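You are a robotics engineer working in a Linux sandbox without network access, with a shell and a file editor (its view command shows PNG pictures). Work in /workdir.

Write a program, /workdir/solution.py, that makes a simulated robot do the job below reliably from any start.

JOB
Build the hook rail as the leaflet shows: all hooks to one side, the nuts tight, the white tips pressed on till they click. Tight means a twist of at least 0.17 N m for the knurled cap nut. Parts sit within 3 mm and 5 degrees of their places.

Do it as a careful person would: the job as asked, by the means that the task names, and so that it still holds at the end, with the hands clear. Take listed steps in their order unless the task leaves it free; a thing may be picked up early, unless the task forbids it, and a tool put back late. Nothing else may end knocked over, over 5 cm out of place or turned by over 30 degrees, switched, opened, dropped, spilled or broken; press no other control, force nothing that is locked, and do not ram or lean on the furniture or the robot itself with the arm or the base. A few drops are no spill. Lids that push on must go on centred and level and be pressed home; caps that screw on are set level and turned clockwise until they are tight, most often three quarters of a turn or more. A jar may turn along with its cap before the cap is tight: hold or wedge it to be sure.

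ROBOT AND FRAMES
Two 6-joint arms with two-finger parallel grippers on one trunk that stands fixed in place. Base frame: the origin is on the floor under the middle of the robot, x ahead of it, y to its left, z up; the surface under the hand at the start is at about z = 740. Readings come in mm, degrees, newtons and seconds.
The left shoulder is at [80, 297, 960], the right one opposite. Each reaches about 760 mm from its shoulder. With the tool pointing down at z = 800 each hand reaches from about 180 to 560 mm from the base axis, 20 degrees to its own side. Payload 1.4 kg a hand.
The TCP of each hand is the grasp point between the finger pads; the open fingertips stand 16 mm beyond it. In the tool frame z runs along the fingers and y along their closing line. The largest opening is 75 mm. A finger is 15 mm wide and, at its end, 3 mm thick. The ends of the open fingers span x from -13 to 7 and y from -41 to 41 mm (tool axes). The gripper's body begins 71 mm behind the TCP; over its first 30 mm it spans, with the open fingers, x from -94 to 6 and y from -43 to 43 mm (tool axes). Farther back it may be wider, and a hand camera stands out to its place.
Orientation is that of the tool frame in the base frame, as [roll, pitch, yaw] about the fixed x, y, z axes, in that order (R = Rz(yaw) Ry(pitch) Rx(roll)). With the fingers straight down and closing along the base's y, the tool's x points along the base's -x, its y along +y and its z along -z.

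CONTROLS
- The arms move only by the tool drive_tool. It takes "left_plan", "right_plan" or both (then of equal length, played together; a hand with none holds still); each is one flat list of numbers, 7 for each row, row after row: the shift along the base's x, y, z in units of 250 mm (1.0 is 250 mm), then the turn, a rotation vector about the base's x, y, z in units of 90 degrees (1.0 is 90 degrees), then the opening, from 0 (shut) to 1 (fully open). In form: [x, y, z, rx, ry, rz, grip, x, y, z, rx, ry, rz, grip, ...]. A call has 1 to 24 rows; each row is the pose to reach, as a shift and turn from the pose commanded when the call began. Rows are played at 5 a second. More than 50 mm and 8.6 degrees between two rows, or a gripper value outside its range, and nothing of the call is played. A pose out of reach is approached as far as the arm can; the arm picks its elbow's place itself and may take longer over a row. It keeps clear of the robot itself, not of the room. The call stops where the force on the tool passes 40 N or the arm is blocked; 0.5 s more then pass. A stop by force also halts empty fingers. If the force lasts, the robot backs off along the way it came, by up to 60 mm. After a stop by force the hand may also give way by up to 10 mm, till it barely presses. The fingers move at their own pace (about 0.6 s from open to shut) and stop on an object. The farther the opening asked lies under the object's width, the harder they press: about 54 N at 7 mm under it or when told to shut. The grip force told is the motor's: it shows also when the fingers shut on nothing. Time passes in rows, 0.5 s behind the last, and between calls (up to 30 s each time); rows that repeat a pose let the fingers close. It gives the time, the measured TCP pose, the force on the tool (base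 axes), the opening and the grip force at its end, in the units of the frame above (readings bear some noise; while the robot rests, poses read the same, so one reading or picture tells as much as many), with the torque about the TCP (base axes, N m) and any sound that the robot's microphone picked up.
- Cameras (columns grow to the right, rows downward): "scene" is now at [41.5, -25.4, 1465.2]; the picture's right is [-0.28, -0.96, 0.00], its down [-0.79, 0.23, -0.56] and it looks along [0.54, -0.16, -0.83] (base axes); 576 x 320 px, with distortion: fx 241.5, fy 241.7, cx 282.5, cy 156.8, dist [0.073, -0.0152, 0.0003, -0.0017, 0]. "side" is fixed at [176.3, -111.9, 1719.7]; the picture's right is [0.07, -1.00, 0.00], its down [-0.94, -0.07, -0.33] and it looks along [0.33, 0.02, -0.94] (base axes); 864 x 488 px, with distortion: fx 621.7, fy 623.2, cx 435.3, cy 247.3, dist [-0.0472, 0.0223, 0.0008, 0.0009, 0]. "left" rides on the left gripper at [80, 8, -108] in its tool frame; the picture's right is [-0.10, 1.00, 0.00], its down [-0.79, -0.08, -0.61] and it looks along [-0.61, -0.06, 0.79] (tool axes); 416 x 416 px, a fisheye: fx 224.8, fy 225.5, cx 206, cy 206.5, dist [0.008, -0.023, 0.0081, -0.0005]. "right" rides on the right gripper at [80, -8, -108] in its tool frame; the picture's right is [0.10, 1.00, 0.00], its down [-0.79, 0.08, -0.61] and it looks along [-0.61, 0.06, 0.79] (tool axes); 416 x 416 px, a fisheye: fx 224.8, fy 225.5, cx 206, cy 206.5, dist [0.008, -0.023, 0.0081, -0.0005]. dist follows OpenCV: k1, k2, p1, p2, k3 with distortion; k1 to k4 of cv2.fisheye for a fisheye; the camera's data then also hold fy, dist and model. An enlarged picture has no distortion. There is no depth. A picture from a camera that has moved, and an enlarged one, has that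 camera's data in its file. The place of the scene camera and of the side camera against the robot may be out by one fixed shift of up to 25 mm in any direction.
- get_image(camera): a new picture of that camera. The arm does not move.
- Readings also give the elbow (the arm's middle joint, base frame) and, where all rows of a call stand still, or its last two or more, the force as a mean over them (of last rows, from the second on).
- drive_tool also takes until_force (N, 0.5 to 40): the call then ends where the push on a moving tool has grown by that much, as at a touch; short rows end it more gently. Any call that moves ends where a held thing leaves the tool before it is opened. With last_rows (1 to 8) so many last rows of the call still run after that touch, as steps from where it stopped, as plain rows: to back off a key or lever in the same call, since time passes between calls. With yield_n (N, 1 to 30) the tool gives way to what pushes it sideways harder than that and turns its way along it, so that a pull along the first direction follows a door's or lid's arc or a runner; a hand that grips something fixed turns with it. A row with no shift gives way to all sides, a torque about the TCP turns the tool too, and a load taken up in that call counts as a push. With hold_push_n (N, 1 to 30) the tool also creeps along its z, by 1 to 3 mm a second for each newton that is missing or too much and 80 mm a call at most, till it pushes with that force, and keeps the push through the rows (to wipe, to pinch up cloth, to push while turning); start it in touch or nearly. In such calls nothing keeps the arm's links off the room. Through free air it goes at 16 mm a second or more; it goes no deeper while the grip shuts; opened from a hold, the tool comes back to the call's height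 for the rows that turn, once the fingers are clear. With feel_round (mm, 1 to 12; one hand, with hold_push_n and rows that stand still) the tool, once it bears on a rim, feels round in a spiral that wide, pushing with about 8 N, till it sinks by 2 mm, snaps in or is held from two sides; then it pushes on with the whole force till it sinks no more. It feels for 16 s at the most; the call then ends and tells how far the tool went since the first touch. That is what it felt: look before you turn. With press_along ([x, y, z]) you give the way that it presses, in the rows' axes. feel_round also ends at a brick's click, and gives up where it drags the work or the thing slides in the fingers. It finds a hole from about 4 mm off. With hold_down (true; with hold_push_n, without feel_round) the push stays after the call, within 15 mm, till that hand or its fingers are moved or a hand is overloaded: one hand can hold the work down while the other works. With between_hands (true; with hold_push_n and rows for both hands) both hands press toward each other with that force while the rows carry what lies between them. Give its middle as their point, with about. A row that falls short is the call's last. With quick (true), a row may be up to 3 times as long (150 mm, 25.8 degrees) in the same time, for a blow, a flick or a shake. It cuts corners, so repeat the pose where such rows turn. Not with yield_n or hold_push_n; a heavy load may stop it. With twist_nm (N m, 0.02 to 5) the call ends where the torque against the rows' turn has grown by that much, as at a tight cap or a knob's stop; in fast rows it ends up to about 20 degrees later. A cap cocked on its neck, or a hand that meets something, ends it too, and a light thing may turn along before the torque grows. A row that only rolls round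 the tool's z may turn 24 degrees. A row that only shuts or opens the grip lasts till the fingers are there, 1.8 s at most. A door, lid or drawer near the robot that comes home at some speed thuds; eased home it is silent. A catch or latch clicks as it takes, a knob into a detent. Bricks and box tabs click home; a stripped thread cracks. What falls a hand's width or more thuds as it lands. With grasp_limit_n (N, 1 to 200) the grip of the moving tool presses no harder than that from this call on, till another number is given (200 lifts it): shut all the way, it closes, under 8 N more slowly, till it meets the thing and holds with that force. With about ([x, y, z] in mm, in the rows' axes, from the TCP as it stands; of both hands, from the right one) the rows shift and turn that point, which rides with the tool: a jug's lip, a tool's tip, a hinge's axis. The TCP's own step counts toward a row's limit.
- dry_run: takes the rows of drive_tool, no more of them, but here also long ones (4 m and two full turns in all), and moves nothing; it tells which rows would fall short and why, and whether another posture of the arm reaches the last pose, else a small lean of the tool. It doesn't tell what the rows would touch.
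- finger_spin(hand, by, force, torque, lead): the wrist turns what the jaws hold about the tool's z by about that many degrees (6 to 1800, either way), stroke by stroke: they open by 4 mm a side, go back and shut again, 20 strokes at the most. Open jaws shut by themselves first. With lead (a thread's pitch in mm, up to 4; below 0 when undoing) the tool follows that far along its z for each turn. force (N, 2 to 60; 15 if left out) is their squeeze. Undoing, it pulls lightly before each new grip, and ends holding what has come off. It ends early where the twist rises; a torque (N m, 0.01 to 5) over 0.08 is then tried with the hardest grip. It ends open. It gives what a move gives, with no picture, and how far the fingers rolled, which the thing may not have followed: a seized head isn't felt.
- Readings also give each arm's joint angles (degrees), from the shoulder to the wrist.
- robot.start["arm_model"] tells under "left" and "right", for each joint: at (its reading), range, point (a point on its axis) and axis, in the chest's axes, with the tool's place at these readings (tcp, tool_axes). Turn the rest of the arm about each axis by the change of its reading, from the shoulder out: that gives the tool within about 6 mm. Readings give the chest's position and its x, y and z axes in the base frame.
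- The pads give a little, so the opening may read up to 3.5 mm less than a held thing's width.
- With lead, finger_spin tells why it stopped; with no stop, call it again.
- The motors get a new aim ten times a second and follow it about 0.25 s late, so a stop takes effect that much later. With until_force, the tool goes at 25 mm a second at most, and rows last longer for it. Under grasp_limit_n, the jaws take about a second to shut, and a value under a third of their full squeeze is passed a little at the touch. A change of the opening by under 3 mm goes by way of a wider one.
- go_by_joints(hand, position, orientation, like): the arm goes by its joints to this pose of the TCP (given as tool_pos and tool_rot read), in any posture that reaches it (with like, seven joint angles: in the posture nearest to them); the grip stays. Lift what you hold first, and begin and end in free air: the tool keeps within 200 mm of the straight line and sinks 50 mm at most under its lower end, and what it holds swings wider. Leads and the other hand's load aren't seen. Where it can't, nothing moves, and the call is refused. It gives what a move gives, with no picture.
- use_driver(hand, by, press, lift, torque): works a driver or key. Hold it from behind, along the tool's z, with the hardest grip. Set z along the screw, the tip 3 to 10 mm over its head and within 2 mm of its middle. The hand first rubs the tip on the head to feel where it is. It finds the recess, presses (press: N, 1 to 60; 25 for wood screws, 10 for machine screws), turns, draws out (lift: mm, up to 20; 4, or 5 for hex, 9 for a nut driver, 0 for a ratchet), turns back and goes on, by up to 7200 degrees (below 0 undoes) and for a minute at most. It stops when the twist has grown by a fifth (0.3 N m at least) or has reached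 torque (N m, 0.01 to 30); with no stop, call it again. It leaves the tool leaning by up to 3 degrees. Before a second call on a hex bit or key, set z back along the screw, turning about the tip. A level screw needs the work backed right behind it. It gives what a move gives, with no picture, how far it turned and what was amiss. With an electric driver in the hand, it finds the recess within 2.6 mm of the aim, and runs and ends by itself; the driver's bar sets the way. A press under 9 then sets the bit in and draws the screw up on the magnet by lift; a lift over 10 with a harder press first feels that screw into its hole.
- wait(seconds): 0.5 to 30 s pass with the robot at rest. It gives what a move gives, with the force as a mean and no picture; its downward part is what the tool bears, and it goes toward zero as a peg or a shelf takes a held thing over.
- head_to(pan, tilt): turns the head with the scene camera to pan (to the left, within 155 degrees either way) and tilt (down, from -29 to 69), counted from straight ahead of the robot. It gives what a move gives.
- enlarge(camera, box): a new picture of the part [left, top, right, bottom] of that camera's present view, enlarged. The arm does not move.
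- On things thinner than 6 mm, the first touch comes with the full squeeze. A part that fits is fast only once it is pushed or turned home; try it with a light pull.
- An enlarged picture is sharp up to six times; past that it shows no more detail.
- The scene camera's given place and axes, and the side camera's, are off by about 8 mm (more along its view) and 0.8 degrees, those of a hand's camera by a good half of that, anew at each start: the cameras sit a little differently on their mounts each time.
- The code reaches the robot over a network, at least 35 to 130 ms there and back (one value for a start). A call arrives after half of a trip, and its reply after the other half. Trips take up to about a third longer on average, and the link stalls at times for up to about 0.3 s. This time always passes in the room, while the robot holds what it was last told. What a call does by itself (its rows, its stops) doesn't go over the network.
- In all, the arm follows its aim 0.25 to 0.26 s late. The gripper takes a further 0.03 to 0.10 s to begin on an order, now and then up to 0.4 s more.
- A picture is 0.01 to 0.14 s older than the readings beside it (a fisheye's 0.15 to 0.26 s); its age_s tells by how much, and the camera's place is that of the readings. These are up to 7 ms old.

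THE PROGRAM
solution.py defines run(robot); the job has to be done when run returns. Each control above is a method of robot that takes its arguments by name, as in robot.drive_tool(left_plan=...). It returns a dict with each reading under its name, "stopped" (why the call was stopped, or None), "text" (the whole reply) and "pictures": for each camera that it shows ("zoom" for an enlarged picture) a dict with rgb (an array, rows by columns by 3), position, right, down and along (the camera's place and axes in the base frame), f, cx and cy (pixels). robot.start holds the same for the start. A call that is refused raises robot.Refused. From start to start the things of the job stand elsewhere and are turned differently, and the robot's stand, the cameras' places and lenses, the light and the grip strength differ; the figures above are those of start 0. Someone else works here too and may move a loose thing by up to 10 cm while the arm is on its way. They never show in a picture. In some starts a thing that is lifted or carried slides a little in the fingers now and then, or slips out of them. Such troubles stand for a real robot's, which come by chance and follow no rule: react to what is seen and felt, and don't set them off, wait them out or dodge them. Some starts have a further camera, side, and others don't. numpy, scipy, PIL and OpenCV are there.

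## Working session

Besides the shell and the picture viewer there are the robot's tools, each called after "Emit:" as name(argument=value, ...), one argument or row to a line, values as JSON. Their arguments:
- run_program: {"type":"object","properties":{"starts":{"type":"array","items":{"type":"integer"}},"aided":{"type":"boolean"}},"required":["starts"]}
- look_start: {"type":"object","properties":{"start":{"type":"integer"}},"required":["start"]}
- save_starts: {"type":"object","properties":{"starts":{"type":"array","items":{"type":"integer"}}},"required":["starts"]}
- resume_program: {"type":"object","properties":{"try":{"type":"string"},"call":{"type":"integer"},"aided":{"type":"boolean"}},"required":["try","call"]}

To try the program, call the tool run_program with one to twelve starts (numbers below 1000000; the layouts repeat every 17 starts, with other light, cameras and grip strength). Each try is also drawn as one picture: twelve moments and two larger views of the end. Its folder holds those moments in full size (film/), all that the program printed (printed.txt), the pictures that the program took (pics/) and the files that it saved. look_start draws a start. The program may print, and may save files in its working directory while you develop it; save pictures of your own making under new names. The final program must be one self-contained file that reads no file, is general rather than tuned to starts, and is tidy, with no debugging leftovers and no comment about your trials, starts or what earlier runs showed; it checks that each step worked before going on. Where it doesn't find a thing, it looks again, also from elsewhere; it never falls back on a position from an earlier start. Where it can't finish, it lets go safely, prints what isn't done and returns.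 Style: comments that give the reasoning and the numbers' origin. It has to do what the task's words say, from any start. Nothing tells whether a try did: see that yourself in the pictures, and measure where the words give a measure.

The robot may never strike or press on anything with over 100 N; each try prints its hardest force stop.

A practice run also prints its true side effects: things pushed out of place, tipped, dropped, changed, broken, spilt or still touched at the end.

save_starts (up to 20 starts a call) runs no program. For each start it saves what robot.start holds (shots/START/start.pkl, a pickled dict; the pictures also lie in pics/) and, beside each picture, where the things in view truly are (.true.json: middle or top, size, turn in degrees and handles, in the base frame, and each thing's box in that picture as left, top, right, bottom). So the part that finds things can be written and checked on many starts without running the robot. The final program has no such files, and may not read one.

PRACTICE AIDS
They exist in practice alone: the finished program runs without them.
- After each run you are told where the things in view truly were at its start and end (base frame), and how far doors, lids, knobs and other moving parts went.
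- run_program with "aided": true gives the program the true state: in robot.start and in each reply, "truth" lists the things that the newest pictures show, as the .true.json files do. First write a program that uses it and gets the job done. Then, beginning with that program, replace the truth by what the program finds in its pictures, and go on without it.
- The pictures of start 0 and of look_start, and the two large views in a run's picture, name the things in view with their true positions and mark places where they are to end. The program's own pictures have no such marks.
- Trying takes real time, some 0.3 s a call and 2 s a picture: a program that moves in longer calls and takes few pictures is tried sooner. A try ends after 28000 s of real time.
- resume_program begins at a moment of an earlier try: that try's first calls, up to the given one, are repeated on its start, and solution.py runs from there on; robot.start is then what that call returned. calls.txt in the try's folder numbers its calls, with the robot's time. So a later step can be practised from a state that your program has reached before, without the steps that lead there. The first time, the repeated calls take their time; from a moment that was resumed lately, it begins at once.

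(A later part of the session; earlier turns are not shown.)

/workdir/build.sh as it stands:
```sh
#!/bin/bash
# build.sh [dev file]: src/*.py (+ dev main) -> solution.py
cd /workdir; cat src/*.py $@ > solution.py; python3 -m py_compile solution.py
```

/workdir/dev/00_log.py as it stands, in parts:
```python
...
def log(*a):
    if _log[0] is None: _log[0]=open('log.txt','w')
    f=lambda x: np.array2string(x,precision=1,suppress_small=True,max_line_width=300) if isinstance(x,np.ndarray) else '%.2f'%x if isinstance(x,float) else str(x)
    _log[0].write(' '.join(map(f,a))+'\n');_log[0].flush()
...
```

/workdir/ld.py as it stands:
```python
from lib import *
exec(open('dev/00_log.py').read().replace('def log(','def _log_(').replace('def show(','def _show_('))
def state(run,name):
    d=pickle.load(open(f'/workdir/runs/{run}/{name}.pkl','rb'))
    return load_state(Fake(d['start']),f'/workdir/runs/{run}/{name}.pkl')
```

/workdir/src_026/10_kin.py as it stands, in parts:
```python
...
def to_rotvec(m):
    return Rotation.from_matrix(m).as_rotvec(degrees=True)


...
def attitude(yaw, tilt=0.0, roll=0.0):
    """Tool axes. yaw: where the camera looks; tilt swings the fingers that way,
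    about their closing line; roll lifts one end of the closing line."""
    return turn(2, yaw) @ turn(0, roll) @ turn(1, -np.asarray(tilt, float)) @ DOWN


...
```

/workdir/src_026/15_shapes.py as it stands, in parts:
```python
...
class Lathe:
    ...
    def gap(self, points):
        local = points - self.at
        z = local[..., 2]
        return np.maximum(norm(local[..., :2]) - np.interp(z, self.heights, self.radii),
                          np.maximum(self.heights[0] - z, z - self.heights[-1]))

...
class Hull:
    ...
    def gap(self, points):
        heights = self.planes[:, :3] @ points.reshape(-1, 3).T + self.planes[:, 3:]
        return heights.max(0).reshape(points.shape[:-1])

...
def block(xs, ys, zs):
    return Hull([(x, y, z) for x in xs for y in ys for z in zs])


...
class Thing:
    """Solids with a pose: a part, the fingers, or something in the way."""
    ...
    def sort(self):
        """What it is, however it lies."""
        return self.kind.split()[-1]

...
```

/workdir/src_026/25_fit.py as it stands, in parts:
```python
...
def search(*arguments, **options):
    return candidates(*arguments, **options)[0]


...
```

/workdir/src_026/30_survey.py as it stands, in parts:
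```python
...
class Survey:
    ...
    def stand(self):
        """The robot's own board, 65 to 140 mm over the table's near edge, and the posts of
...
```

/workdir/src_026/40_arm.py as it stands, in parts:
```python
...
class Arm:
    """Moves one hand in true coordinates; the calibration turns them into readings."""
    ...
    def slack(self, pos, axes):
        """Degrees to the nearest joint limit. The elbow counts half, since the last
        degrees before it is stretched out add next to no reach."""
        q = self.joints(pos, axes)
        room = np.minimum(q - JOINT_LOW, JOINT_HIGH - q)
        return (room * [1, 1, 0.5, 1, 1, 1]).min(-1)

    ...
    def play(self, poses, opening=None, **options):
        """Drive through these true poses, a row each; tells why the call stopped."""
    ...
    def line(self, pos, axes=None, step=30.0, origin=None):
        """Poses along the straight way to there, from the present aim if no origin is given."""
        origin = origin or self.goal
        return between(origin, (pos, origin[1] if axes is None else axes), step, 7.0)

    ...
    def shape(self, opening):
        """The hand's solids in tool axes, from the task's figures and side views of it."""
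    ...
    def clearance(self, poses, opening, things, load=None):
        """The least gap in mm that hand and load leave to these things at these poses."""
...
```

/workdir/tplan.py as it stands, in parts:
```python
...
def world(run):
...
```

```bash
cd /workdir && python3 - <<'E'
import json,glob
for s in range(17):
    seen={}
    for f in glob.glob(f'shots/{s}/**/*.true.json',recursive=True):
        for t in json.load(open(f))['things']:
            seen[(t['name'],tuple(t['centre']))]=1
    near=sorted(seen,key=lambda k:k[1][0])[:3]
    pl=[p for n,p in seen if n=='wall plate']
    print(s,len(seen),[(n[-6:],[round(x) for x in p[:2]]) for n,p in near],pl[:1])
E
cat > /tmp/t2.py <<'E'
import sys;sys.path.insert(0,'/workdir')
from ld import *
for d in sorted(glob.glob('/workdir/runs/02[46]_start*')):
    try: J=state(d.split('/')[-1],'cal')
    except Exception as e: print(d,e);continue
    near=sorted(J.loose,key=lambda p:p.pos[0])[:2]
    n=int(d.split('start')[1])
    print(n,n%17,'front %.1f'%(J.stand.solids[0].corners.max(0)[0]-2),J.right.errors[6:9].round(1),'-> %.1f'%(J.stand.solids[0].corners.max(0)[0]-2-J.right.errors[6]),[(p.kind,(p.pos-J.right.errors[6:9])[:2].round()) for p in near],len(J.loose))
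E
OMP_NUM_THREADS=1 python3 /tmp/t2.py
```

```text
0 16 [('ok tip', [276, 68]), ('ok tip', [293, -337]), ('l hook', [341, -45])] [(487.0, -138.0, 768.0)]
1 16 [('ok tip', [190, -32]), ('ok tip', [221, -525]), ('l hook', [239, -350])] [(407.0, -201.0, 768.0)]
2 16 [('ok tip', [281, -275]), ('l hook', [308, -235]), ('l hook', [344, -447])] [(489.0, -133.0, 768.0)]
3 16 [('ok tip', [230, -2]), ('l hook', [279, -348]), ('ok tip', [298, 118])] [(430.0, -150.0, 768.0)]
4 16 [('spacer', [254, -267]), ('l hook', [331, -268]), ('l hook', [334, -333])] [(448.0, -292.0, 768.0)]
5 16 [('spacer', [287, 39]), ('ap nut', [291, 174]), ('ap nut', [302, -87])] [(468.0, -179.0, 768.0)]
6 16 [('ok tip', [219, 9]), ('spacer', [236, -114]), ('ap nut', [240, -64])] [(378.0, -151.0, 768.0)]
7 16 [('ok tip', [282, -179]), ('spacer', [285, 80]), ('ok tip', [310, -265])] [(439.0, -187.0, 768.0)]
8 16 [('spacer', [227, 171]), ('ok tip', [275, 132]), ('ap nut', [286, -129])] [(431.0, -71.0, 768.0)]
9 16 [('spacer', [293, 35]), ('spacer', [299, -83]), ('ap nut', [324, -187])] [(494.0, -154.0, 768.0)]
10 16 [('ok tip', [175, -245]), ('ap nut', [256, -3]), ('ap nut', [258, 46])] [(387.0, -180.0, 768.0)]
11 16 [('ok tip', [284, -212]), ('ap nut', [333, -72]), ('spacer', [335, 18])] [(478.0, -206.0, 768.0)]
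12 16 [('ap nut', [287, 8]), ('ok tip', [299, 93]), ('l hook', [302, -335])] [(477.0, -232.0, 768.0)]
13 16 [('ap nut', [239, -37]), ('ok tip', [275, 257]), ('spacer', [288, 168])] [(398.0, -111.0, 768.0)]
14 16 [('spacer', [282, -15]), ('ok tip', [310, -254]), ('ok tip', [328, -157])] [(463.0, -57.0, 768.0)]
15 16 [('spacer', [284, 218]), ('l hook', [305, -427]), ('spacer', [331, -1])] [(462.0, -224.0, 768.0)]
16 16 [('spacer', [341, 176]), ('ap nut', [351, 38]), ('l hook', [352, -236])] [(522.0, -158.0, 768.0)]
17 0 front 190.0 [  5.9 -12.6   2. ] -> 184.1 [('tip', array([277.,  58.])), ('tip', array([ 295., -349.]))] 17
18 1 front 172.3 [28.   8.2  1.6] -> 144.3 [('tip', array([ 210., -527.])), ('hook', array([ 217., -436.]))] 16
19 2 front 184.2 [-4.9 -6.9  3.6] -> 189.1 [('tip', array([ 272., -277.])), ('hook', array([ 283., -237.]))] 17
20 3 front 190.0 [49.7 18.2  1.7] -> 140.3 [('tip', array([214., -11.])), ('hook', array([ 248., -358.]))] 17
22 5 front 190.0 [15.1 -1.7  5.2] -> 174.9 [('spacer', array([281.,  43.])), ('nut', array([282., 179.]))] 17
23 6 front 163.6 [ 4.1 -6.6  4.4] -> 159.5 [('tip', array([219.,   7.])), ('spacer', array([ 238., -116.]))] 17
25 8 front 161.2 [16.1 -4.6  0.3] -> 145.2 [('nut', array([206., -42.])), ('spacer', array([209., 174.]))] 16
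27 10 front 155.3 [-9.4  6.   5.3] -> 164.7 [('nut', array([261.,  -3.])), ('nut', array([262.,  47.]))] 16
28 11 front 190.0 [-11.3  -4.7   0.7] -> 201.3 [('tip', array([ 293., -211.])), ('spacer', array([343.,  21.]))] 17
30 13 front 163.8 [4.7 5.2 1.9] -> 159.1 [('nut', array([240., -40.])), ('tip', array([281., 260.]))] 17
31 14 front 190.0 [10.9 14.2  1.6] -> 179.1 [('spacer', array([284., -18.])), ('nut', array([ 307., -117.]))] 17
33 16 front 190.0 [12.8  6.9  0.9] -> 177.2 [('spacer', array([331., 171.])), ('hook', array([ 336., -251.]))] 17
34 0 front 190.0 [-7.8  3.8  1.3] -> 197.8 [('tip', array([282.,  61.])), ('tip', array([ 293., -346.]))] 17
35 1 front 153.6 [  7.9 -14.8   2.3] -> 145.7 [('tip', array([177., -33.])), ('tip', array([ 209., -528.]))] 17
38 4 front 175.6 [36.2  5.   3.4] -> 139.4 [('spacer', array([ 235., -266.])), ('hook', array([ 298., -332.]))] 17
40 6 front 154.8 [-8.2 -8.4  2.9] -> 163.0 [('tip', array([223.,   8.])), ('spacer', array([ 240., -115.]))] 17
41 7 front 156.6 [7.5 4.8 0.9] -> 149.1 [('spacer', array([272.,  76.])), ('tip', array([ 273., -183.]))] 17
43 9 front 190.0 [13.5 23.7  3.3] -> 176.5 [('tip', array([ 259., -250.])), ('spacer', array([284.,  34.]))] 17
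44 10 front 172.0 [9.7 4.8 7.2] -> 162.3 [('nut', array([258.,  -3.])), ('nut', array([260.,  48.]))] 16
46 12 front 189.4 [ 12.4 -14.4  -0.2] -> 177.0 [('tip', array([278.,  96.])), ('hook', array([ 297., -320.]))] 16
47 13 front 153.3 [-6.6 14.   3.3] -> 159.9 [('nut', array([241., -36.])), ('tip', array([279., 257.]))] 17
48 14 front 190.0 [16.1  9.9  0.2] -> 173.9 [('spacer', array([284., -19.])), ('nut', array([ 307., -117.]))] 17
49 15 front 190.0 [-6.6 -0.2 13.1] -> 196.6 [('spacer', array([300., 220.])), ('nut', array([ 316., -192.]))] 17
65 14 front 175.4 [-26.9  -9.6   0.9] -> 202.3 [('spacer', array([286., -19.])), ('nut', array([ 306., -117.]))] 17
```

```bash
cd /workdir && grep -h "^table" runs/02[46]_start*/log.txt | awk '{print}' | sed 's/[][]//g' | awk '{printf "%s(%s,%s) ", $4,$2,$7; if (NR%7==0) print ""}'; echo; grep -n -B14 -A3 "met something" runs/026_start35/log.txt | cut -c1-220; grep "^cal\|^table" runs/026_start35/log.txt | cut -c1-250
```

```text
756.6(379.,1.9) 756.3(319.4,2.5) 757.3(379.9,2.1) 755.7(619.2,1.1) 763.3(518.5,-0.2) 756.(340.2,2.) 754.9(580.,1.1) 
758.5(339.5,1.4) 757.3(319.9,2.7) 757.7(400.4,3.5) 757.2(580.1,2.7) 755.4(479.5,2.9) 759.4(300.1,2.3) 752.(599.6,1.6) 
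758.(359.6,2.2) 757.(319.9,2.1) 756.6(399.7,0.9) 754.4(579.3,2.4) 752.1(500.1,0.9) 754.3(299.6,1.5) 753.6(579.7,1.1) 
756.5(319.6,1.5) 756.8(321.2,1.1) 757.1(420.1,0.) 754.4(579.2,2.5) 755.(479.8,0.4) 756.3(318.8,2.7) 752.6(599.1,2.3) 
757.4(399.7,1.6) 756.9(319.9,1.9) 755.7(380.3,1.7) 754.3(620.6,1.7) 758.4(499.9,1.3) 760.3(318.7,2.2) 756.1(599.5,2.5) 
756.7(280.3,1.6) 756.1(299.6,0.5) 756.(380.7,1.5) 755.7(619.2,2.3) 755.5(480.2,2.3) 760.9(299.9,0.7) 751.5(600.9,2.9) 
756.8(339.,1.9) 757.6(319.7,2.9) 755.(420.3,1.6) 752.2(619.2,2.4) 757.2(419.6,2.6) 759.3(299.3,2.6) 752.5(599.6,0.7) 
758.4(359.8,0.3) 757.1(299.5,2.8) 757.3(420.,2.1) 757.6(580.,1.8) 751.(500.7,1.5) 751.8(280.5,1.2) 753.5(600.,1.9) 
758.9(379.5,0.2) 757.7(319.4,1.8) 755.4(439.7,2.2) 754.(538.9,1.4) 754.9(480.2,0.3) 755.4(320.4,3.5) 761.7(600.,2.6) 
756.5(299.4,2.1) 755.7(299.7,1.5) 755.7(399.7,0.4) 756.(578.5,0.8) 755.8(481.9,2.3) 759.2(279.3,2.9) 753.3(600.9,1.8) 
756.9(360.,2.1) 755.9(340.2,1.9) 756.9(400.5,1.6) 755.1(579.8,3.) 756.6(440.9,2.7) 758.2(319.4,2.8) 755.9(579.5,2.2) 
755.2(360.9,1.6) 755.4(360.2,1.7) 756.(401.2,1.6) 756.9(620.8,2.8) 756.5(480.4,2.2) 759.5(320.,0.9) 752.3(599.9,0.8) 
756.8(398.9,1.4) 756.(321.4,2.7) 757.7(400.,1.5) 757.8(620.9,1.5) 754.7(500.2,0.3) 757.9(341.3,1.8) 753.1(580.5,0.2) 
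757.4(359.1,1.8) 758.1(300.3,2.2) 757.2(379.3,1.3) 754.4(599.9,1.5) 753.7(480.7,1.8) 756.6(279.8,3.4) 751.4(598.,3.7) 
756.1(318.7,2.8) 756.7(319.,1.5) 756.2(440.3,2.4) 757.7(619.4,2.7) 758.8(480.1,2.2) 762.3(299.6,2.2) 756.3(598.2,2.1) 
756.7(279.7,0.2) 756.6(280.,2.2) 755.8(420.,1.9) 755.4(619.9,3.1) 754.3(480.3,2.1) 757.5(279.7,3.5) 751.7(599.5,4.) 
757.4(359.,0.6) 758.7(259.3,1.2) 757.7(379.1,2.3) 756.8(619.3,1.3) 753.5(479.8,2.6) 755.1(300.,1.5) 750.9(599.4,2.8) 
755.9(320.3,0.8) 754.9(400.2,2.9) 755.5(459.8,-0.4) 754.9(619.1,0.2) 759.4(478.4,2.4) 761.4(319.7,2.3) 757.1(598.2,1.9) 
756.8(359.3,0.8) 756.1(380.,2.) 755.3(599.2,2.2) 756.9(499.9,0.5) 750.8(299.5,4.3) 759.3(599.5,1.6) 758.8(358.8,1.4) 
757.4(320.2,2.5) 753.2(419.6,1.8) 750.8(600.2,2.8) 754.4(480.9,0.3) 756.6(319.5,3.1) 753.7(600.1,2.) 757.1(280.2,2.5) 
755.9(300.,1.2) 756.1(399.9,0.2) 758.5(620.6,0.9) 755.3(479.3,1.1) 758.5(260.9,0.4) 753.4(599.4,2.2) 756.8(359.9,1.2) 
756.1(320.4,2.) 756.7(400.,1.8) 754.3(599.7,2.2) 759.2(439.9,1.3) 761.3(319.9,1.8) 755.4(599.5,2.6) 764.3(378.9,-0.7) 
755.8(339.6,3.) 755.8(400.4,1.4) 755.4(560.6,0.9) 754.7(499.6,2.5) 757.(319.9,3.) 751.6(600.,1.6) 757.2(361.1,1.8) 
757.8(320.6,2.3) 757.9(359.9,2.5) 754.8(599.4,2.5) 756.2(420.4,1.8) 758.2(299.9,3.2) 752.8(619.4,1.7) 
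349-press 4.39 1.34 [-3.2 -1.7 -1.1] False
350-press 4.78 2.45 [-2.1 -1.7  2. ] False
351-press 4.96 3.78 [-1.   0.1  4.7] False
352-press 5.16 5.09 [-0.4  0.8  6.2] False
353-press 5.16 6.59 [-0.3 -0.1  7.2] False
354-press 7.46 5.80 [1.3 2.1 6.5] False
355-press 8.85 5.91 [0.3 0.4 7.1] True
356-press 10.23 6.03 [1.  0.3 9. ] True
357-== fetch tip 0 0.00 0.00 tip right 2.50 [ 290.3 -129.6  740. ] [ 363.4 -174.4  794.1] 20.12 1162.50
358-  route 1 14.92
359-  settle [-0.3 -0.5  1.4] [-0.1  0.   0.2]
360-look tip [ 0.6  1.3 -0.1] 0.00 0.99
361-  settle [-0.1 -0.4  0.6] [-0.   0.1 -0.1]
362-look tip [ 0.2 -0.1  0.9] 0.00 1.00
363:SETBACK the fingers met something beside a tip 1175.50
364-  route 1 19.27
365-follow [-1.6  1.   1.9] -0.27 0.49
366-survey 1183.10 tip 217 -543, tip 185 -48, doubtful tip 290 -130, tip 185 -48, [ 409.8 -216.8  738.1]
--
440-look tip [0.1 1.4 3.7] 0.00 1.00
441-  settle [-0.5 -0.3  1.5] [ 0.1  0.  -0.3]
442-look tip [0.4 0.1 3.7] 0.00 1.00
443-shut 13.70 [-0.3 -0.7  4.6] [-0.7 -1.2  2.6]
444-held 13.70 [2.9 0.  0.7] [0.2 0.5 0.2] 0.93
445-  route 4 17.93
446-held 13.70 [ 0.3  1.2 -0.4] [-4.1  0.8 -3.3] 0.97
447-set down True [-0.8 -0.8  4.3]
448-== fetch tip 0 0.00 0.00 tip right 2.50 [ 279.2 -120.8  740. ] [ 363.1 -343.7  794.1] -9.85 1348.60
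449-  route 1 17.50
450-  settle [ 0.1 -0.   0.1] [-0.2 -0.1  0.1]
451-look tip [2.3 1.7 0.2] 0.00 0.94
452-  settle [-0.6 -0.8 -0.3] [-0.2  0.  -0.2]
453-look tip [-0.6 -0.6  0.9] 0.00 0.99
454:SETBACK the fingers met something beside a tip 1363.10
455-  route 1 13.68
456-follow [-2.6  0.9  1.9] 0.27 0.65
457-survey 1370.80  doubtful tip 279 -121, [ 409.  -216.   738.1]
cal right [0.4 0.3 1.  2.3 1.8 1.6 0.3 1.9 3.5 2.5 3.6 1.6 1.5 2.1 1.6 1.  2.  2.  0.4 2.8]
table [359.1  20.1 757.4] [1.5 0.4 1.8]
table [ 300.3 -219.4  758.1] [1.  1.  2.2]
table [ 379.3 -540.9  757.2] [ 0.3 -0.6  1.3]
table [ 599.9 -540.1  754.4] [-3.1  1.9  1.5]
cal [ -0.1   0.9   0.1   1.1  -0.2  -1.7   7.9 -14.8   2.3  -0.5  -1.3  -0.6  -0.5   0.8   0.1] [ 403.3 -216.4  738.1] [0.4 0.3 0.7 1.6 1.9 1.3 0.2 2.5 4.  2.7 3.8 1.8 1.8 2.7 2.2 1.1 2.2 1.8 0.3 2. ]
cal left [0.9 1.9 1.  1.4 1.1 1.5 1.  1.  0.5 0.2 0.7 0.7 1.1 0.6 0.6 0.9]
table [480.7 181.4 753.7] [ 0.9 -0.7  1.8]
table [279.8 141.  756.6] [ 1.9 -1.1  3.4]
table [598.  258.8 751.4] [ 0.9 -0.6  3.7]
cal [ -0.1   0.1   0.7   2.8   1.4   0.6   9.5 -16.6   0.1   0.4  -0.1   0.3  -0.4   0.9  -0.3] [ 403.3 -216.4  738.1] [0.7 2.  3.1 2.3 3.3 1.8 1.1 1.1 1.  0.8 0.9 1.1 0.8 1.1 0.6 1.2]
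```

```bash
cd /workdir && cat > dev/e8.py <<'E'

def run(robot):
    import re,pickle
    A=Arm(robot,'right')
    A.play(A.line(np.array([330.,-300,880]),attitude(0)),opening=29)
    rng=np.random.default_rng(1);out=[]
    for k in range(260):
        yaw,tilt,roll=rng.uniform(-100,100),rng.uniform(-42,30),rng.choice([0,0,0,30,-30,45,-45])
        z,y,op=rng.choice([756,756,775,800,830,870]),rng.uniform(-420,-50),rng.choice([0,29,36,75])
        axes=attitude(yaw,tilt,roll);pos=np.array([100.,y,z])
        xs=[x for x in range(300,100,-10) if A.slack(np.array([x,y,z],float),axes)>2]
        if len(xs)<8 or xs[0]!=300 or np.ptp(xs)!=10*(len(xs)-1): continue
        way=[(np.array([300.,y,z]),axes),(np.array([xs[-1],y,z],float),axes)]
        rows=[np.r_[(p-A.aim[0])/250,to_rotvec(a@A.aim[1].T)/90,op/75] for p,a in way]
        t=robot.dry_run(right_plan=np.ravel(rows).tolist())['text']
        out.append((yaw,tilt,roll,y,z,op,xs[-1],t))
    pickle.dump(out,open('probe.pkl','wb'))
E
./build.sh dev/00_log.py dev/e8.py
```

```text
(no output)
```

Emit:
run_program(
  starts=[44,33],
)

```text
start 44: the program ran to its end; ended at 12 s after 205 calls; force stops 0; side effects: none; picture: runs/028_start44/film.png
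truly, at the start (base frame, mm): wall plate middle [387.0, -180.0, 768.0], turned -92.0 degrees; face bar middle [475.0, -157.0, 757.0], turned -92.0 degrees; rail spacer middle [299.0, -156.0, 748.0], turned -25.0 degrees; rail hook middle [305.0, -296.0, 760.0], turned 18.0 degrees; rail spacer middle [451.0, 57.0, 748.0], turned 91.0 degrees; rail hook middle [400.0, -445.0, 760.0], turned -155.0 degrees; rail spacer middle [261.0, -77.0, 748.0], turned -14.0 degrees; rail hook middle [474.0, -405.0, 760.0], turned 30.0 degrees; rail spacer middle [361.0, 175.0, 748.0], turned -159.0 degrees; rail hook middle [289.0, -514.0, 760.0], turned -7.0 degrees; knurled cap nut middle [520.0, 220.0, 751.0], turned 173.0 degrees; hook tip middle [175.0, -245.0, 748.0], turned 93.0 degrees; knurled cap nut middle [258.0, 46.0, 751.0], turned 4.0 degrees; hook tip middle [314.0, -104.0, 748.0], turned 53.0 degrees; knurled cap nut middle [256.0, -3.0, 751.0], turned 135.0 degrees; hook tip middle [330.0, 121.0, 748.0], turned -171.0 degrees
truly, at the end (base frame, mm): wall plate middle [387.0, -180.0, 768.0], turned -92.0 degrees; face bar middle [475.0, -157.0, 757.0], turned -92.0 degrees; rail spacer middle [299.0, -156.0, 748.0], turned -25.0 degrees; rail hook middle [305.0, -296.0, 760.0], turned 18.0 degrees; rail spacer middle [451.0, 57.0, 748.0], turned 91.0 degrees; rail hook middle [400.0, -445.0, 760.0], turned -155.0 degrees; rail spacer middle [261.0, -77.0, 748.0], turned -14.0 degrees; rail hook middle [474.0, -405.0, 760.0], turned 30.0 degrees; rail spacer middle [361.0, 175.0, 748.0], turned -159.0 degrees; rail hook middle [289.0, -514.0, 760.0], turned -7.0 degrees; knurled cap nut middle [520.0, 220.0, 751.0], turned 173.0 degrees; hook tip middle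 [175.0, -245.0, 748.0], turned 93.0 degrees; knurled cap nut middle [258.0, 46.0, 751.0], turned 4.0 degrees; hook tip middle [314.0, -104.0, 748.0], turned 53.0 degrees; knurled cap nut middle [256.0, -3.0, 751.0], turned 135.0 degrees; hook tip middle [330.0, 121.0, 748.0], turned -171.0 degrees

start 33: the program ran to its end; ended at 20 s after 205 calls; force stops 0; side effects: none; picture: runs/028_start33/film.png
truly, at the start (base frame, mm): wall plate middle [522.0, -158.0, 768.0], turned -88.0 degrees; face bar middle [607.0, -175.0, 757.0], turned -85.0 degrees; rail spacer middle [477.0, 238.0, 748.0], turned 174.0 degrees; rail hook middle [352.0, -236.0, 760.0], turned 130.0 degrees; rail spacer middle [341.0, 176.0, 748.0], turned -160.0 degrees; rail hook middle [490.0, -430.0, 760.0], turned 110.0 degrees; rail spacer middle [714.0, 210.0, 748.0], turned -114.0 degrees; rail hook middle [425.0, -212.0, 760.0], turned 172.0 degrees; rail spacer middle [598.0, 27.0, 748.0], turned -152.0 degrees; rail hook middle [674.0, -583.0, 760.0], turned 11.0 degrees; knurled cap nut middle [351.0, 37.0, 751.0], turned -102.0 degrees; hook tip middle [556.0, 144.0, 748.0], turned -169.0 degrees; knurled cap nut middle [410.0, 52.0, 751.0], turned 91.0 degrees; hook tip middle [553.0, -355.0, 748.0], turned -25.0 degrees; knurled cap nut middle [530.0, 210.0, 751.0], turned 89.0 degrees; hook tip middle [359.0, -168.0, 748.0], turned -110.0 degrees
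truly, at the end (base frame, mm): wall plate middle [522.0, -158.0, 768.0], turned -88.0 degrees; face bar middle [607.0, -175.0, 757.0], turned -85.0 degrees; rail spacer middle [477.0, 238.0, 748.0], turned 174.0 degrees; rail hook middle [352.0, -236.0, 760.0], turned 130.0 degrees; rail spacer middle [341.0, 176.0, 748.0], turned -160.0 degrees; rail hook middle [490.0, -430.0, 760.0], turned 110.0 degrees; rail spacer middle [714.0, 210.0, 748.0], turned -114.0 degrees; rail hook middle [425.0, -212.0, 760.0], turned 172.0 degrees; rail spacer middle [598.0, 27.0, 748.0], turned -152.0 degrees; rail hook middle [674.0, -583.0, 760.0], turned 11.0 degrees; knurled cap nut middle [351.0, 37.0, 751.0], turned -102.0 degrees; hook tip middle [556.0, 144.0, 748.0], turned -169.0 degrees; knurled cap nut middle [410.0, 52.0, 751.0], turned 91.0 degrees; hook tip middle [553.0, -355.0, 748.0], turned -25.0 degrees; knurled cap nut middle [530.0, 210.0, 751.0], turned 89.0 degrees; hook tip middle [359.0, -168.0, 748.0], turned -110.0 degrees
```

```bash
cd /workdir && cat > /tmp/t3.py <<'E'
import sys,re;sys.path.insert(0,'/workdir')
from ld import *
J=state('026_start44','nut');A=J.right;A.errors[:]=0
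a=pickle.load(open('/workdir/runs/028_start44/probe.pkl','rb'));b=pickle.load(open('/workdir/runs/028_start33/probe.pkl','rb'))
print(len(a),len(b),sum(x[-1]==y[-1] for x,y in zip(a,b)))
B=Thing('stand',(0,0,0),solids=[block((-150,152),(-450,450),(810,880))]+J.stand.solids[1:])
rows=[]
for (yaw,tilt,roll,y,z,op,x,t),o in zip(a,b):
    m=re.search(r"short: row 2 \(row 2: the arm would meet the robot's body; short by ([\d.]+) mm",t)
    if not m:
        if 'every' in t:
            c=A.clearance([(np.array([x,y,z],float),attitude(yaw,tilt,roll))],op,[B])
            if c<12: print('free but',round(c),round(yaw),round(tilt),roll,round(y),z,op)
        continue
    m2=re.search(r"short by ([\d.]+) mm",o[-1])
    xs=x+float(m.group(1));pose=np.array([xs,y,z],float),attitude(yaw,tilt,roll)
    c=A.clearance([pose],op,[B])
    hand=Thing('hand',*pose,solids=A.shape(op));which=np.argmin([B.gap(hand.world(s.points)).min() for s in hand.solids])
    rows.append((round(c,1),which,round(xs),round(yaw),round(tilt),roll,round(y),z,op,m2 and float(m2.group(1))-float(m.group(1))))
rows.sort()
print(np.percentile([r[0] for r in rows],[0,10,25,50,75,90,100]))
for r in rows[:8]+rows[-28:]: print(*r)
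E
OMP_NUM_THREADS=1 python3 /tmp/t3.py
```

```text
204 204 172
free but -16 -54 19 0 -59 800 29
free but 6 -93 -29 0 -209 830 36
free but 12 95 -30 0 -406 830 36
free but -3 -68 10 0 -314 775 0
free but 1 63 -26 -30 -384 775 29
free but 5 -43 -26 45 -159 870 75
free but -4 92 16 0 -322 775 75
free but 6 -93 -39 0 -214 775 0
[-26.    -14.19   -6.725   2.      8.5    12.76   20.8  ]
-26.0 4 161 -15 -27 30 -249 756 75 1.0
-25.0 4 176 11 -6 30 -207 775 29 0.0
-24.2 4 164 2 -15 -30 -251 756 0 0.0
-22.3 4 205 -52 9 0 -213 775 0 0.0
-20.6 4 184 -6 8 0 -77 775 0 0.0
-20.2 4 193 -23 29 -30 -309 870 29 0.0
-19.3 5 177 33 -30 -45 -257 775 29 1.0
-19.1 4 186 16 -3 -30 -175 775 36 0.0
11.7 6 184 56 -33 0 -277 756 0 0.0
11.8 3 193 53 8 0 -281 830 0 0.0
11.9 4 177 58 2 30 -127 756 0 0.0
12.0 0 186 -32 -34 0 -379 830 29 0.0
12.0 3 174 38 -29 30 -418 775 36 0.0
12.1 0 186 -47 -41 0 -131 800 29 0.0
12.2 0 176 -14 -22 0 -70 800 29 2.0
12.4 3 163 45 -16 45 -284 756 29 0.0
12.7 3 168 43 -22 30 -403 756 29 0.0
12.9 6 189 64 -18 0 -339 830 0 0.0
13.3 1 183 26 -17 0 -369 830 0 0.0
13.3 2 166 -16 -34 0 -279 775 36 0.0
13.3 3 176 96 27 30 -220 756 36 0.0
13.4 3 166 50 -10 45 -85 756 29 0.0
13.6 1 176 9 -11 0 -63 870 0 1.0
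13.8 2 166 -77 -8 -45 -186 756 36 0.0
14.0 0 176 -90 7 -45 -266 775 29 1.0
14.0 0 183 -27 -38 0 -403 800 29 0.0
14.2 0 177 -92 -4 -45 -397 775 29 0.0
14.3 2 167 -83 -19 -45 -144 756 36 1.0
15.0 2 176 -85 20 -45 -343 775 29 0.0
15.5 1 184 26 -15 30 -345 830 0 0.0
15.6 0 178 6 -38 -30 -327 800 0 0.0
15.9 5 171 -19 -22 0 -190 775 0 2.0
17.6 0 183 -23 -25 0 -135 870 0 0.0
19.3 6 174 -93 -29 -45 -405 756 0 0.0
20.4 0 189 -57 -19 -45 -272 800 0 0.0
20.8 6 203 96 -28 45 -277 800 29 0.0
```

```bash
cd /workdir && sed -n '366,392p;425,480p' runs/026_start35/log.txt | grep -v "^     \|route" | cut -c1-200; grep -h "^shut" runs/026_start*/log.txt | sed 's/[][]/ /g' | awk '{print $NF}' | sort -n | awk '{a[NR]=$1} END{print NR,a[1],a[int(NR*.1)],a[int(NR*.5)],a[int(NR*.9)],a[int(NR*.97)],a[NR]}'
```

```text
survey 1183.10 tip 217 -543, tip 185 -48, doubtful tip 290 -130, tip 185 -48, [ 409.8 -216.8  738.1]
  settle [ 0.4  1.2 -0.5] [0.1 0.1 0.1]
  settle [ 0.9 -0.1 -0.8] [-0.2  0.1 -0. ]
== examine tip [ 290.3 -129.6  740. ] right 1203.20
  found 1 tip [ 292.3 -129.4  739.9] 0.00
  found 0 [] [] []
  settle [0.9 0.7 0.2] [ 0.1 -0.   0. ]
  settle [-0.2 -1.5 -1.2] [-0. -0.  0.]
== examine tip [185.1 -48.3 740. ] right 1231.80
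  found 0 [] [] []
== fetch tip -10 0.00 0.00 tip right 2.50 [ 292.3 -129.4  739.9] [ 363.4 -174.4  794.1] 20.12 1231.80
  settle [ 0.   0.8 -0.1] [-0.1 -0.3 -0. ]
  hook [ 0.4  0.6 -0.1] 0.60 [-0.3 -0.1 -0.1]
pin [ 0.1  0.2 -0.2] 0.81
touch 0.01 [ 0.3  0.8 -0.1]
  settle [-0.1  0.1 -0.4] [-0.  -0.1  0.2]
peck 0 0 depth 4.33 [-0.4 -0. ] [-0.3 -0.9 -2.5]
press 4.71 1.10 [-2.3 -0.8  0.7] False
press 4.71 2.60 [-0.8 -0.4  1.5] False
press 5.10 3.72 [2.3 0.6 5.9] False
press 5.89 4.44 [1.2 0.2 6.9] False
press 7.77 4.06 [-0.4 -0.1  6.7] False
press 9.15 4.19 [-0.1 -0.2  7.3] True
press 10.12 4.73 [-1.4  0.   8.6] True
== relay tip -40 0.00 0.00 tip right 2.50 [185.1 -48.3 740. ] [ 280. -120.  740.] 110.15 1315.70
  settle [-0.8  0.1  1.1] [-0.1 -0.2 -0. ]
look tip [0.1 1.4 3.7] 0.00 1.00
  settle [-0.5 -0.3  1.5] [ 0.1  0.  -0.3]
look tip [0.4 0.1 3.7] 0.00 1.00
shut 13.70 [-0.3 -0.7  4.6] [-0.7 -1.2  2.6]
held 13.70 [2.9 0.  0.7] [0.2 0.5 0.2] 0.93
held 13.70 [ 0.3  1.2 -0.4] [-4.1  0.8 -3.3] 0.97
set down True [-0.8 -0.8  4.3]
== fetch tip 0 0.00 0.00 tip right 2.50 [ 279.2 -120.8  740. ] [ 363.1 -343.7  794.1] -9.85 1348.60
  settle [ 0.1 -0.   0.1] [-0.2 -0.1  0.1]
look tip [2.3 1.7 0.2] 0.00 0.94
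  settle [-0.6 -0.8 -0.3] [-0.2  0.  -0.2]
look tip [-0.6 -0.6  0.9] 0.00 0.99
SETBACK the fingers met something beside a tip 1363.10
follow [-2.6  0.9  1.9] 0.27 0.65
survey 1370.80  doubtful tip 279 -121, [ 409.  -216.   738.1]
  settle [ 0.  -0.4 -0.5] [0.2 0.1 0.1]
  settle [0.2 0.2 0.4] [-0.   0.1  0. ]
== examine tip [ 279.2 -120.8  740. ] right 1390.40
  found 1 tip [ 281.4 -120.   740.2] -0.00
  found 0 [] [] []
== fetch tip -10 0.00 0.00 tip right 2.50 [ 281.4 -120.   740.2] [ 363.1 -343.7  794.1] -9.85 1390.40
  settle [ 0.2 -0.2 -0.1] [-0.2  0.1 -0.1]
look tip [-1.2  0.2  0. ] 0.00 1.00
  settle [-1.2 -0.4 -0. ] [-0.   0.3  0.1]
look tip [-0.5  0.1  0.5] 0.00 1.00
shut 13.30 [2.4 2.5 7.9] [1.7 3.9 1. ]
261 -3.5 -1.3 -0.1 1.2 2.4 3.6
```

```bash
cd /workdir && python3 - <<'E'
import glob,re,collections
res=collections.defaultdict(list)
for f in sorted(glob.glob('runs/02[46]_start*/log.txt')):
    L=open(f).read().split('\n');kind=None;pk=[]
    def flush():
        if pk: res[kind].append((f[5:16],side,tilt,len(pk),pk[-1]))
    for l in L:
        if l.startswith('== fetch'):
            flush();pk=[];w=l.split();kind=w[2];tilt=w[3];side=w[7]
        elif l.startswith('peck'):
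            w=l.split();pk.append((w[1],w[2],w[4]))
    flush()
for k,v in res.items():
    print(k,len(v),collections.Counter(x[3] for x in v).most_common())
    print('   ',[(x[0][:3]+x[0][9:],x[1][0],x[2],x[3],x[4]) for x in v if x[3]>1])
E
grep -B12 -A3 "STOP" runs/026_start34/log.txt | cut -c1-200; grep -B22 -A3 "sticks" runs/026_start48/log.txt | cut -c1-200
```

```text
spacer 95 [(1, 84), (2, 8), (3, 3)]
    [('02418', 'r', '0', 2, ('1.50', '0', '47.37')), ('02422', 'r', '20', 3, ('-1.50', '0', '46.54')), ('02431', 'r', '30', 3, ('-1.50', '0', '47.56')), ('02433', 'r', '0', 2, ('1.50', '0', '47.91')), ('02433', 'r', '0', 2, ('1.50', '0', '47.53')), ('02634', 'r', '0', 2, ('1.50', '0', '47.69')), ('02634', 'r', '0', 3, ('-1.50', '0', '47.70')), ('02640', 'r', '0', 2, ('1.50', '0', '47.68')), ('02647', 'r', '30', 2, ('1.50', '0', '46.77')), ('02649', 'r', '30', 2, ('1.50', '0', '45.29')), ('02665', 'r', '30', 2, ('1.50', '0', '47.60'))]
bar 23 [(1, 13), (3, 6), (23, 1), (24, 1), (5, 1), (11, 1)]
    [('02417', 'r', '0', 23, ('0', '0', '31.83')), ('02419', 'r', '0', 3, ('-1.50', '0', '31.79')), ('02425', 'r', '-5', 3, ('-1.50', '0', '31.37')), ('02634', 'r', '0', 3, ('-1.50', '0', '22.52')), ('02638', 'r', '0', 3, ('-1.50', '0', '15.58')), ('02641', 'r', '0', 3, ('-1.50', '0', '31.05')), ('02643', 'r', '0', 3, ('-1.50', '0', '32.48')), ('02646', 'r', '0', 24, ('1.50', '0', '8.16')), ('02647', 'r', '20', 5, ('0', '-1.50', '23.14')), ('02665', 'r', '5', 11, ('-1.70', '1.70', '21.72'))]
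hook 89 [(1, 86), (2, 1), (4, 1), (6, 1)]
    [('02433', 'r', '0', 2, ('1.50', '0', '26.57')), ('02648', 'r', '0', 4, ('0', '1.50', '25.94')), ('02649', 'r', '30', 6, ('3', '0', '24.40'))]
nut 89 [(1, 78), (2, 5), (4, 2), (3, 2), (6, 2)]
    [('02417', 'r', '30', 4, ('0', '1.50', '6.93')), ('02418', 'r', '30', 2, ('1.50', '0', '6.21')), ('02420', 'r', '0', 3, ('-1.50', '0', '7.09')), ('02420', 'r', '0', 4, ('0', '1.50', '6.86')), ('02427', 'r', '0', 2, ('1.50', '0', '6.75')), ('02428', 'r', '0', 2, ('1.50', '0', '6.76')), ('02634', 'r', '30', 6, ('3', '0', '6.74')), ('02634', 'r', '0', 2, ('1.50', '0', '6.57')), ('02635', 'r', '30', 2, ('1.50', '0', '6.15')), ('02643', 'r', '30', 3, ('-1.50', '0', '6.92')), ('02665', 'r', '25', 6, ('3', '0', '7.39'))]
tip 86 [(1, 83), (5, 1), (11, 1), (3, 1)]
    [('02634', 'r', '0', 5, ('0', '-1.50', '3.98')), ('02649', 'r', '0', 11, ('-1.70', '1.70', '1.15')), ('02665', 'r', '0', 3, ('-1.50', '0', '2.23'))]
  route 3 33.09
  settle [1.8 1.2 0.4] [ 0.   0.7 -0. ]
look hook [ 1.2 -0.1  0.2] 0.51 0.70
  settle [-0.3 -0.1 -0.4] [-0.3  0.6 -0. ]
look hook [-0.1 -0.1  0.3] 2.15 0.51
shut 17.70 [-0.3 -0.5  0.7] [ 0.   1.2 -0. ]
held 17.70 [-0.8  0.3 -0.6] [-0.3  0.7  4.2] 0.48
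  route 1 17.64
  settle [0.7 0.9 0. ] [-0.4  0.2  0.2]
held 17.70 [ 0.  -0.2 -0.4] [ 0.2 -0.6  2.9] 0.68
pin [-2.4 -1.1 -0.2] 0.71
touch -1.39 [ 0.  -0.6  1.1]
STOP right a row fell short [488.  -15.8 822.3] [-2.5 -2.9 -0.6]
SETBACK the right hand was stopped on its way 533.30
  route 1 23.40
  route 1 36.72
  settle [ 1.4 -0.1 -0.9] [-0.  -0.3  0.2]
look hook [-1.  -5.5  0.2] 1.18 0.59
  settle [ 0.4  0.4 -0.5] [ 0.1 -0.1  0. ]
look hook [-0.4 -0.7  1. ] -0.89 0.73
shut 18.90 [-0.6 -0.6  2.6] [ 0.7  0.3 -0.2]
held 18.90 [ 0.  -0.6 -0.4] [ 0.8  0.5 -0.6] 0.57
  route 1 10.47
  settle [ 0.8  0.3 -0.6] [ 0.3 -0.3  0.1]
held 18.90 [-0.2  0.3 -0.4] [-0.6 -1.4  1. ] 0.72
pin [-3.   0.5  0.6] 0.67
touch -6.28 [-1.1  0.5 -1.7]
  settle [0.3 0.3 0.6] [ 0.1 -0.2  0.1]
peck 0 0 depth 6.65 [0.4 0.5] [-3.8  1.7 -1.4]
shake 6.84 [-0.4  0.1] [-3.2  1.4 -1.2]
shake 6.83 [-0.7  0.2] [-3.   2.3 -0.9]
shake 6.95 [-0.9  1.3] [-2.3  0.6 -0.6]
shake 6.55 [-0.1  0.2] [-3.   2.2  0.1]
shake 6.44 [-0.8 -0.3] [-3.   2.2  0.5]
shake 6.85 [-0.8  1.2] [-2.2  2.1 -0.7]
shake 6.74 [-0.1  0.2] [ 0.1  1.  -0.9]
shake 6.81 [-0.4  0.3] [-3.8  1.7 -0.6]
shake 7.08 [0.6 1. ] [-2.6  1.  -0.5]
SETBACK a hook sticks on its way down 476.20
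  route 1 27.06
  route 1 30.32
follow [ 1.  -0.3  0.1] -0.35 0.62
```

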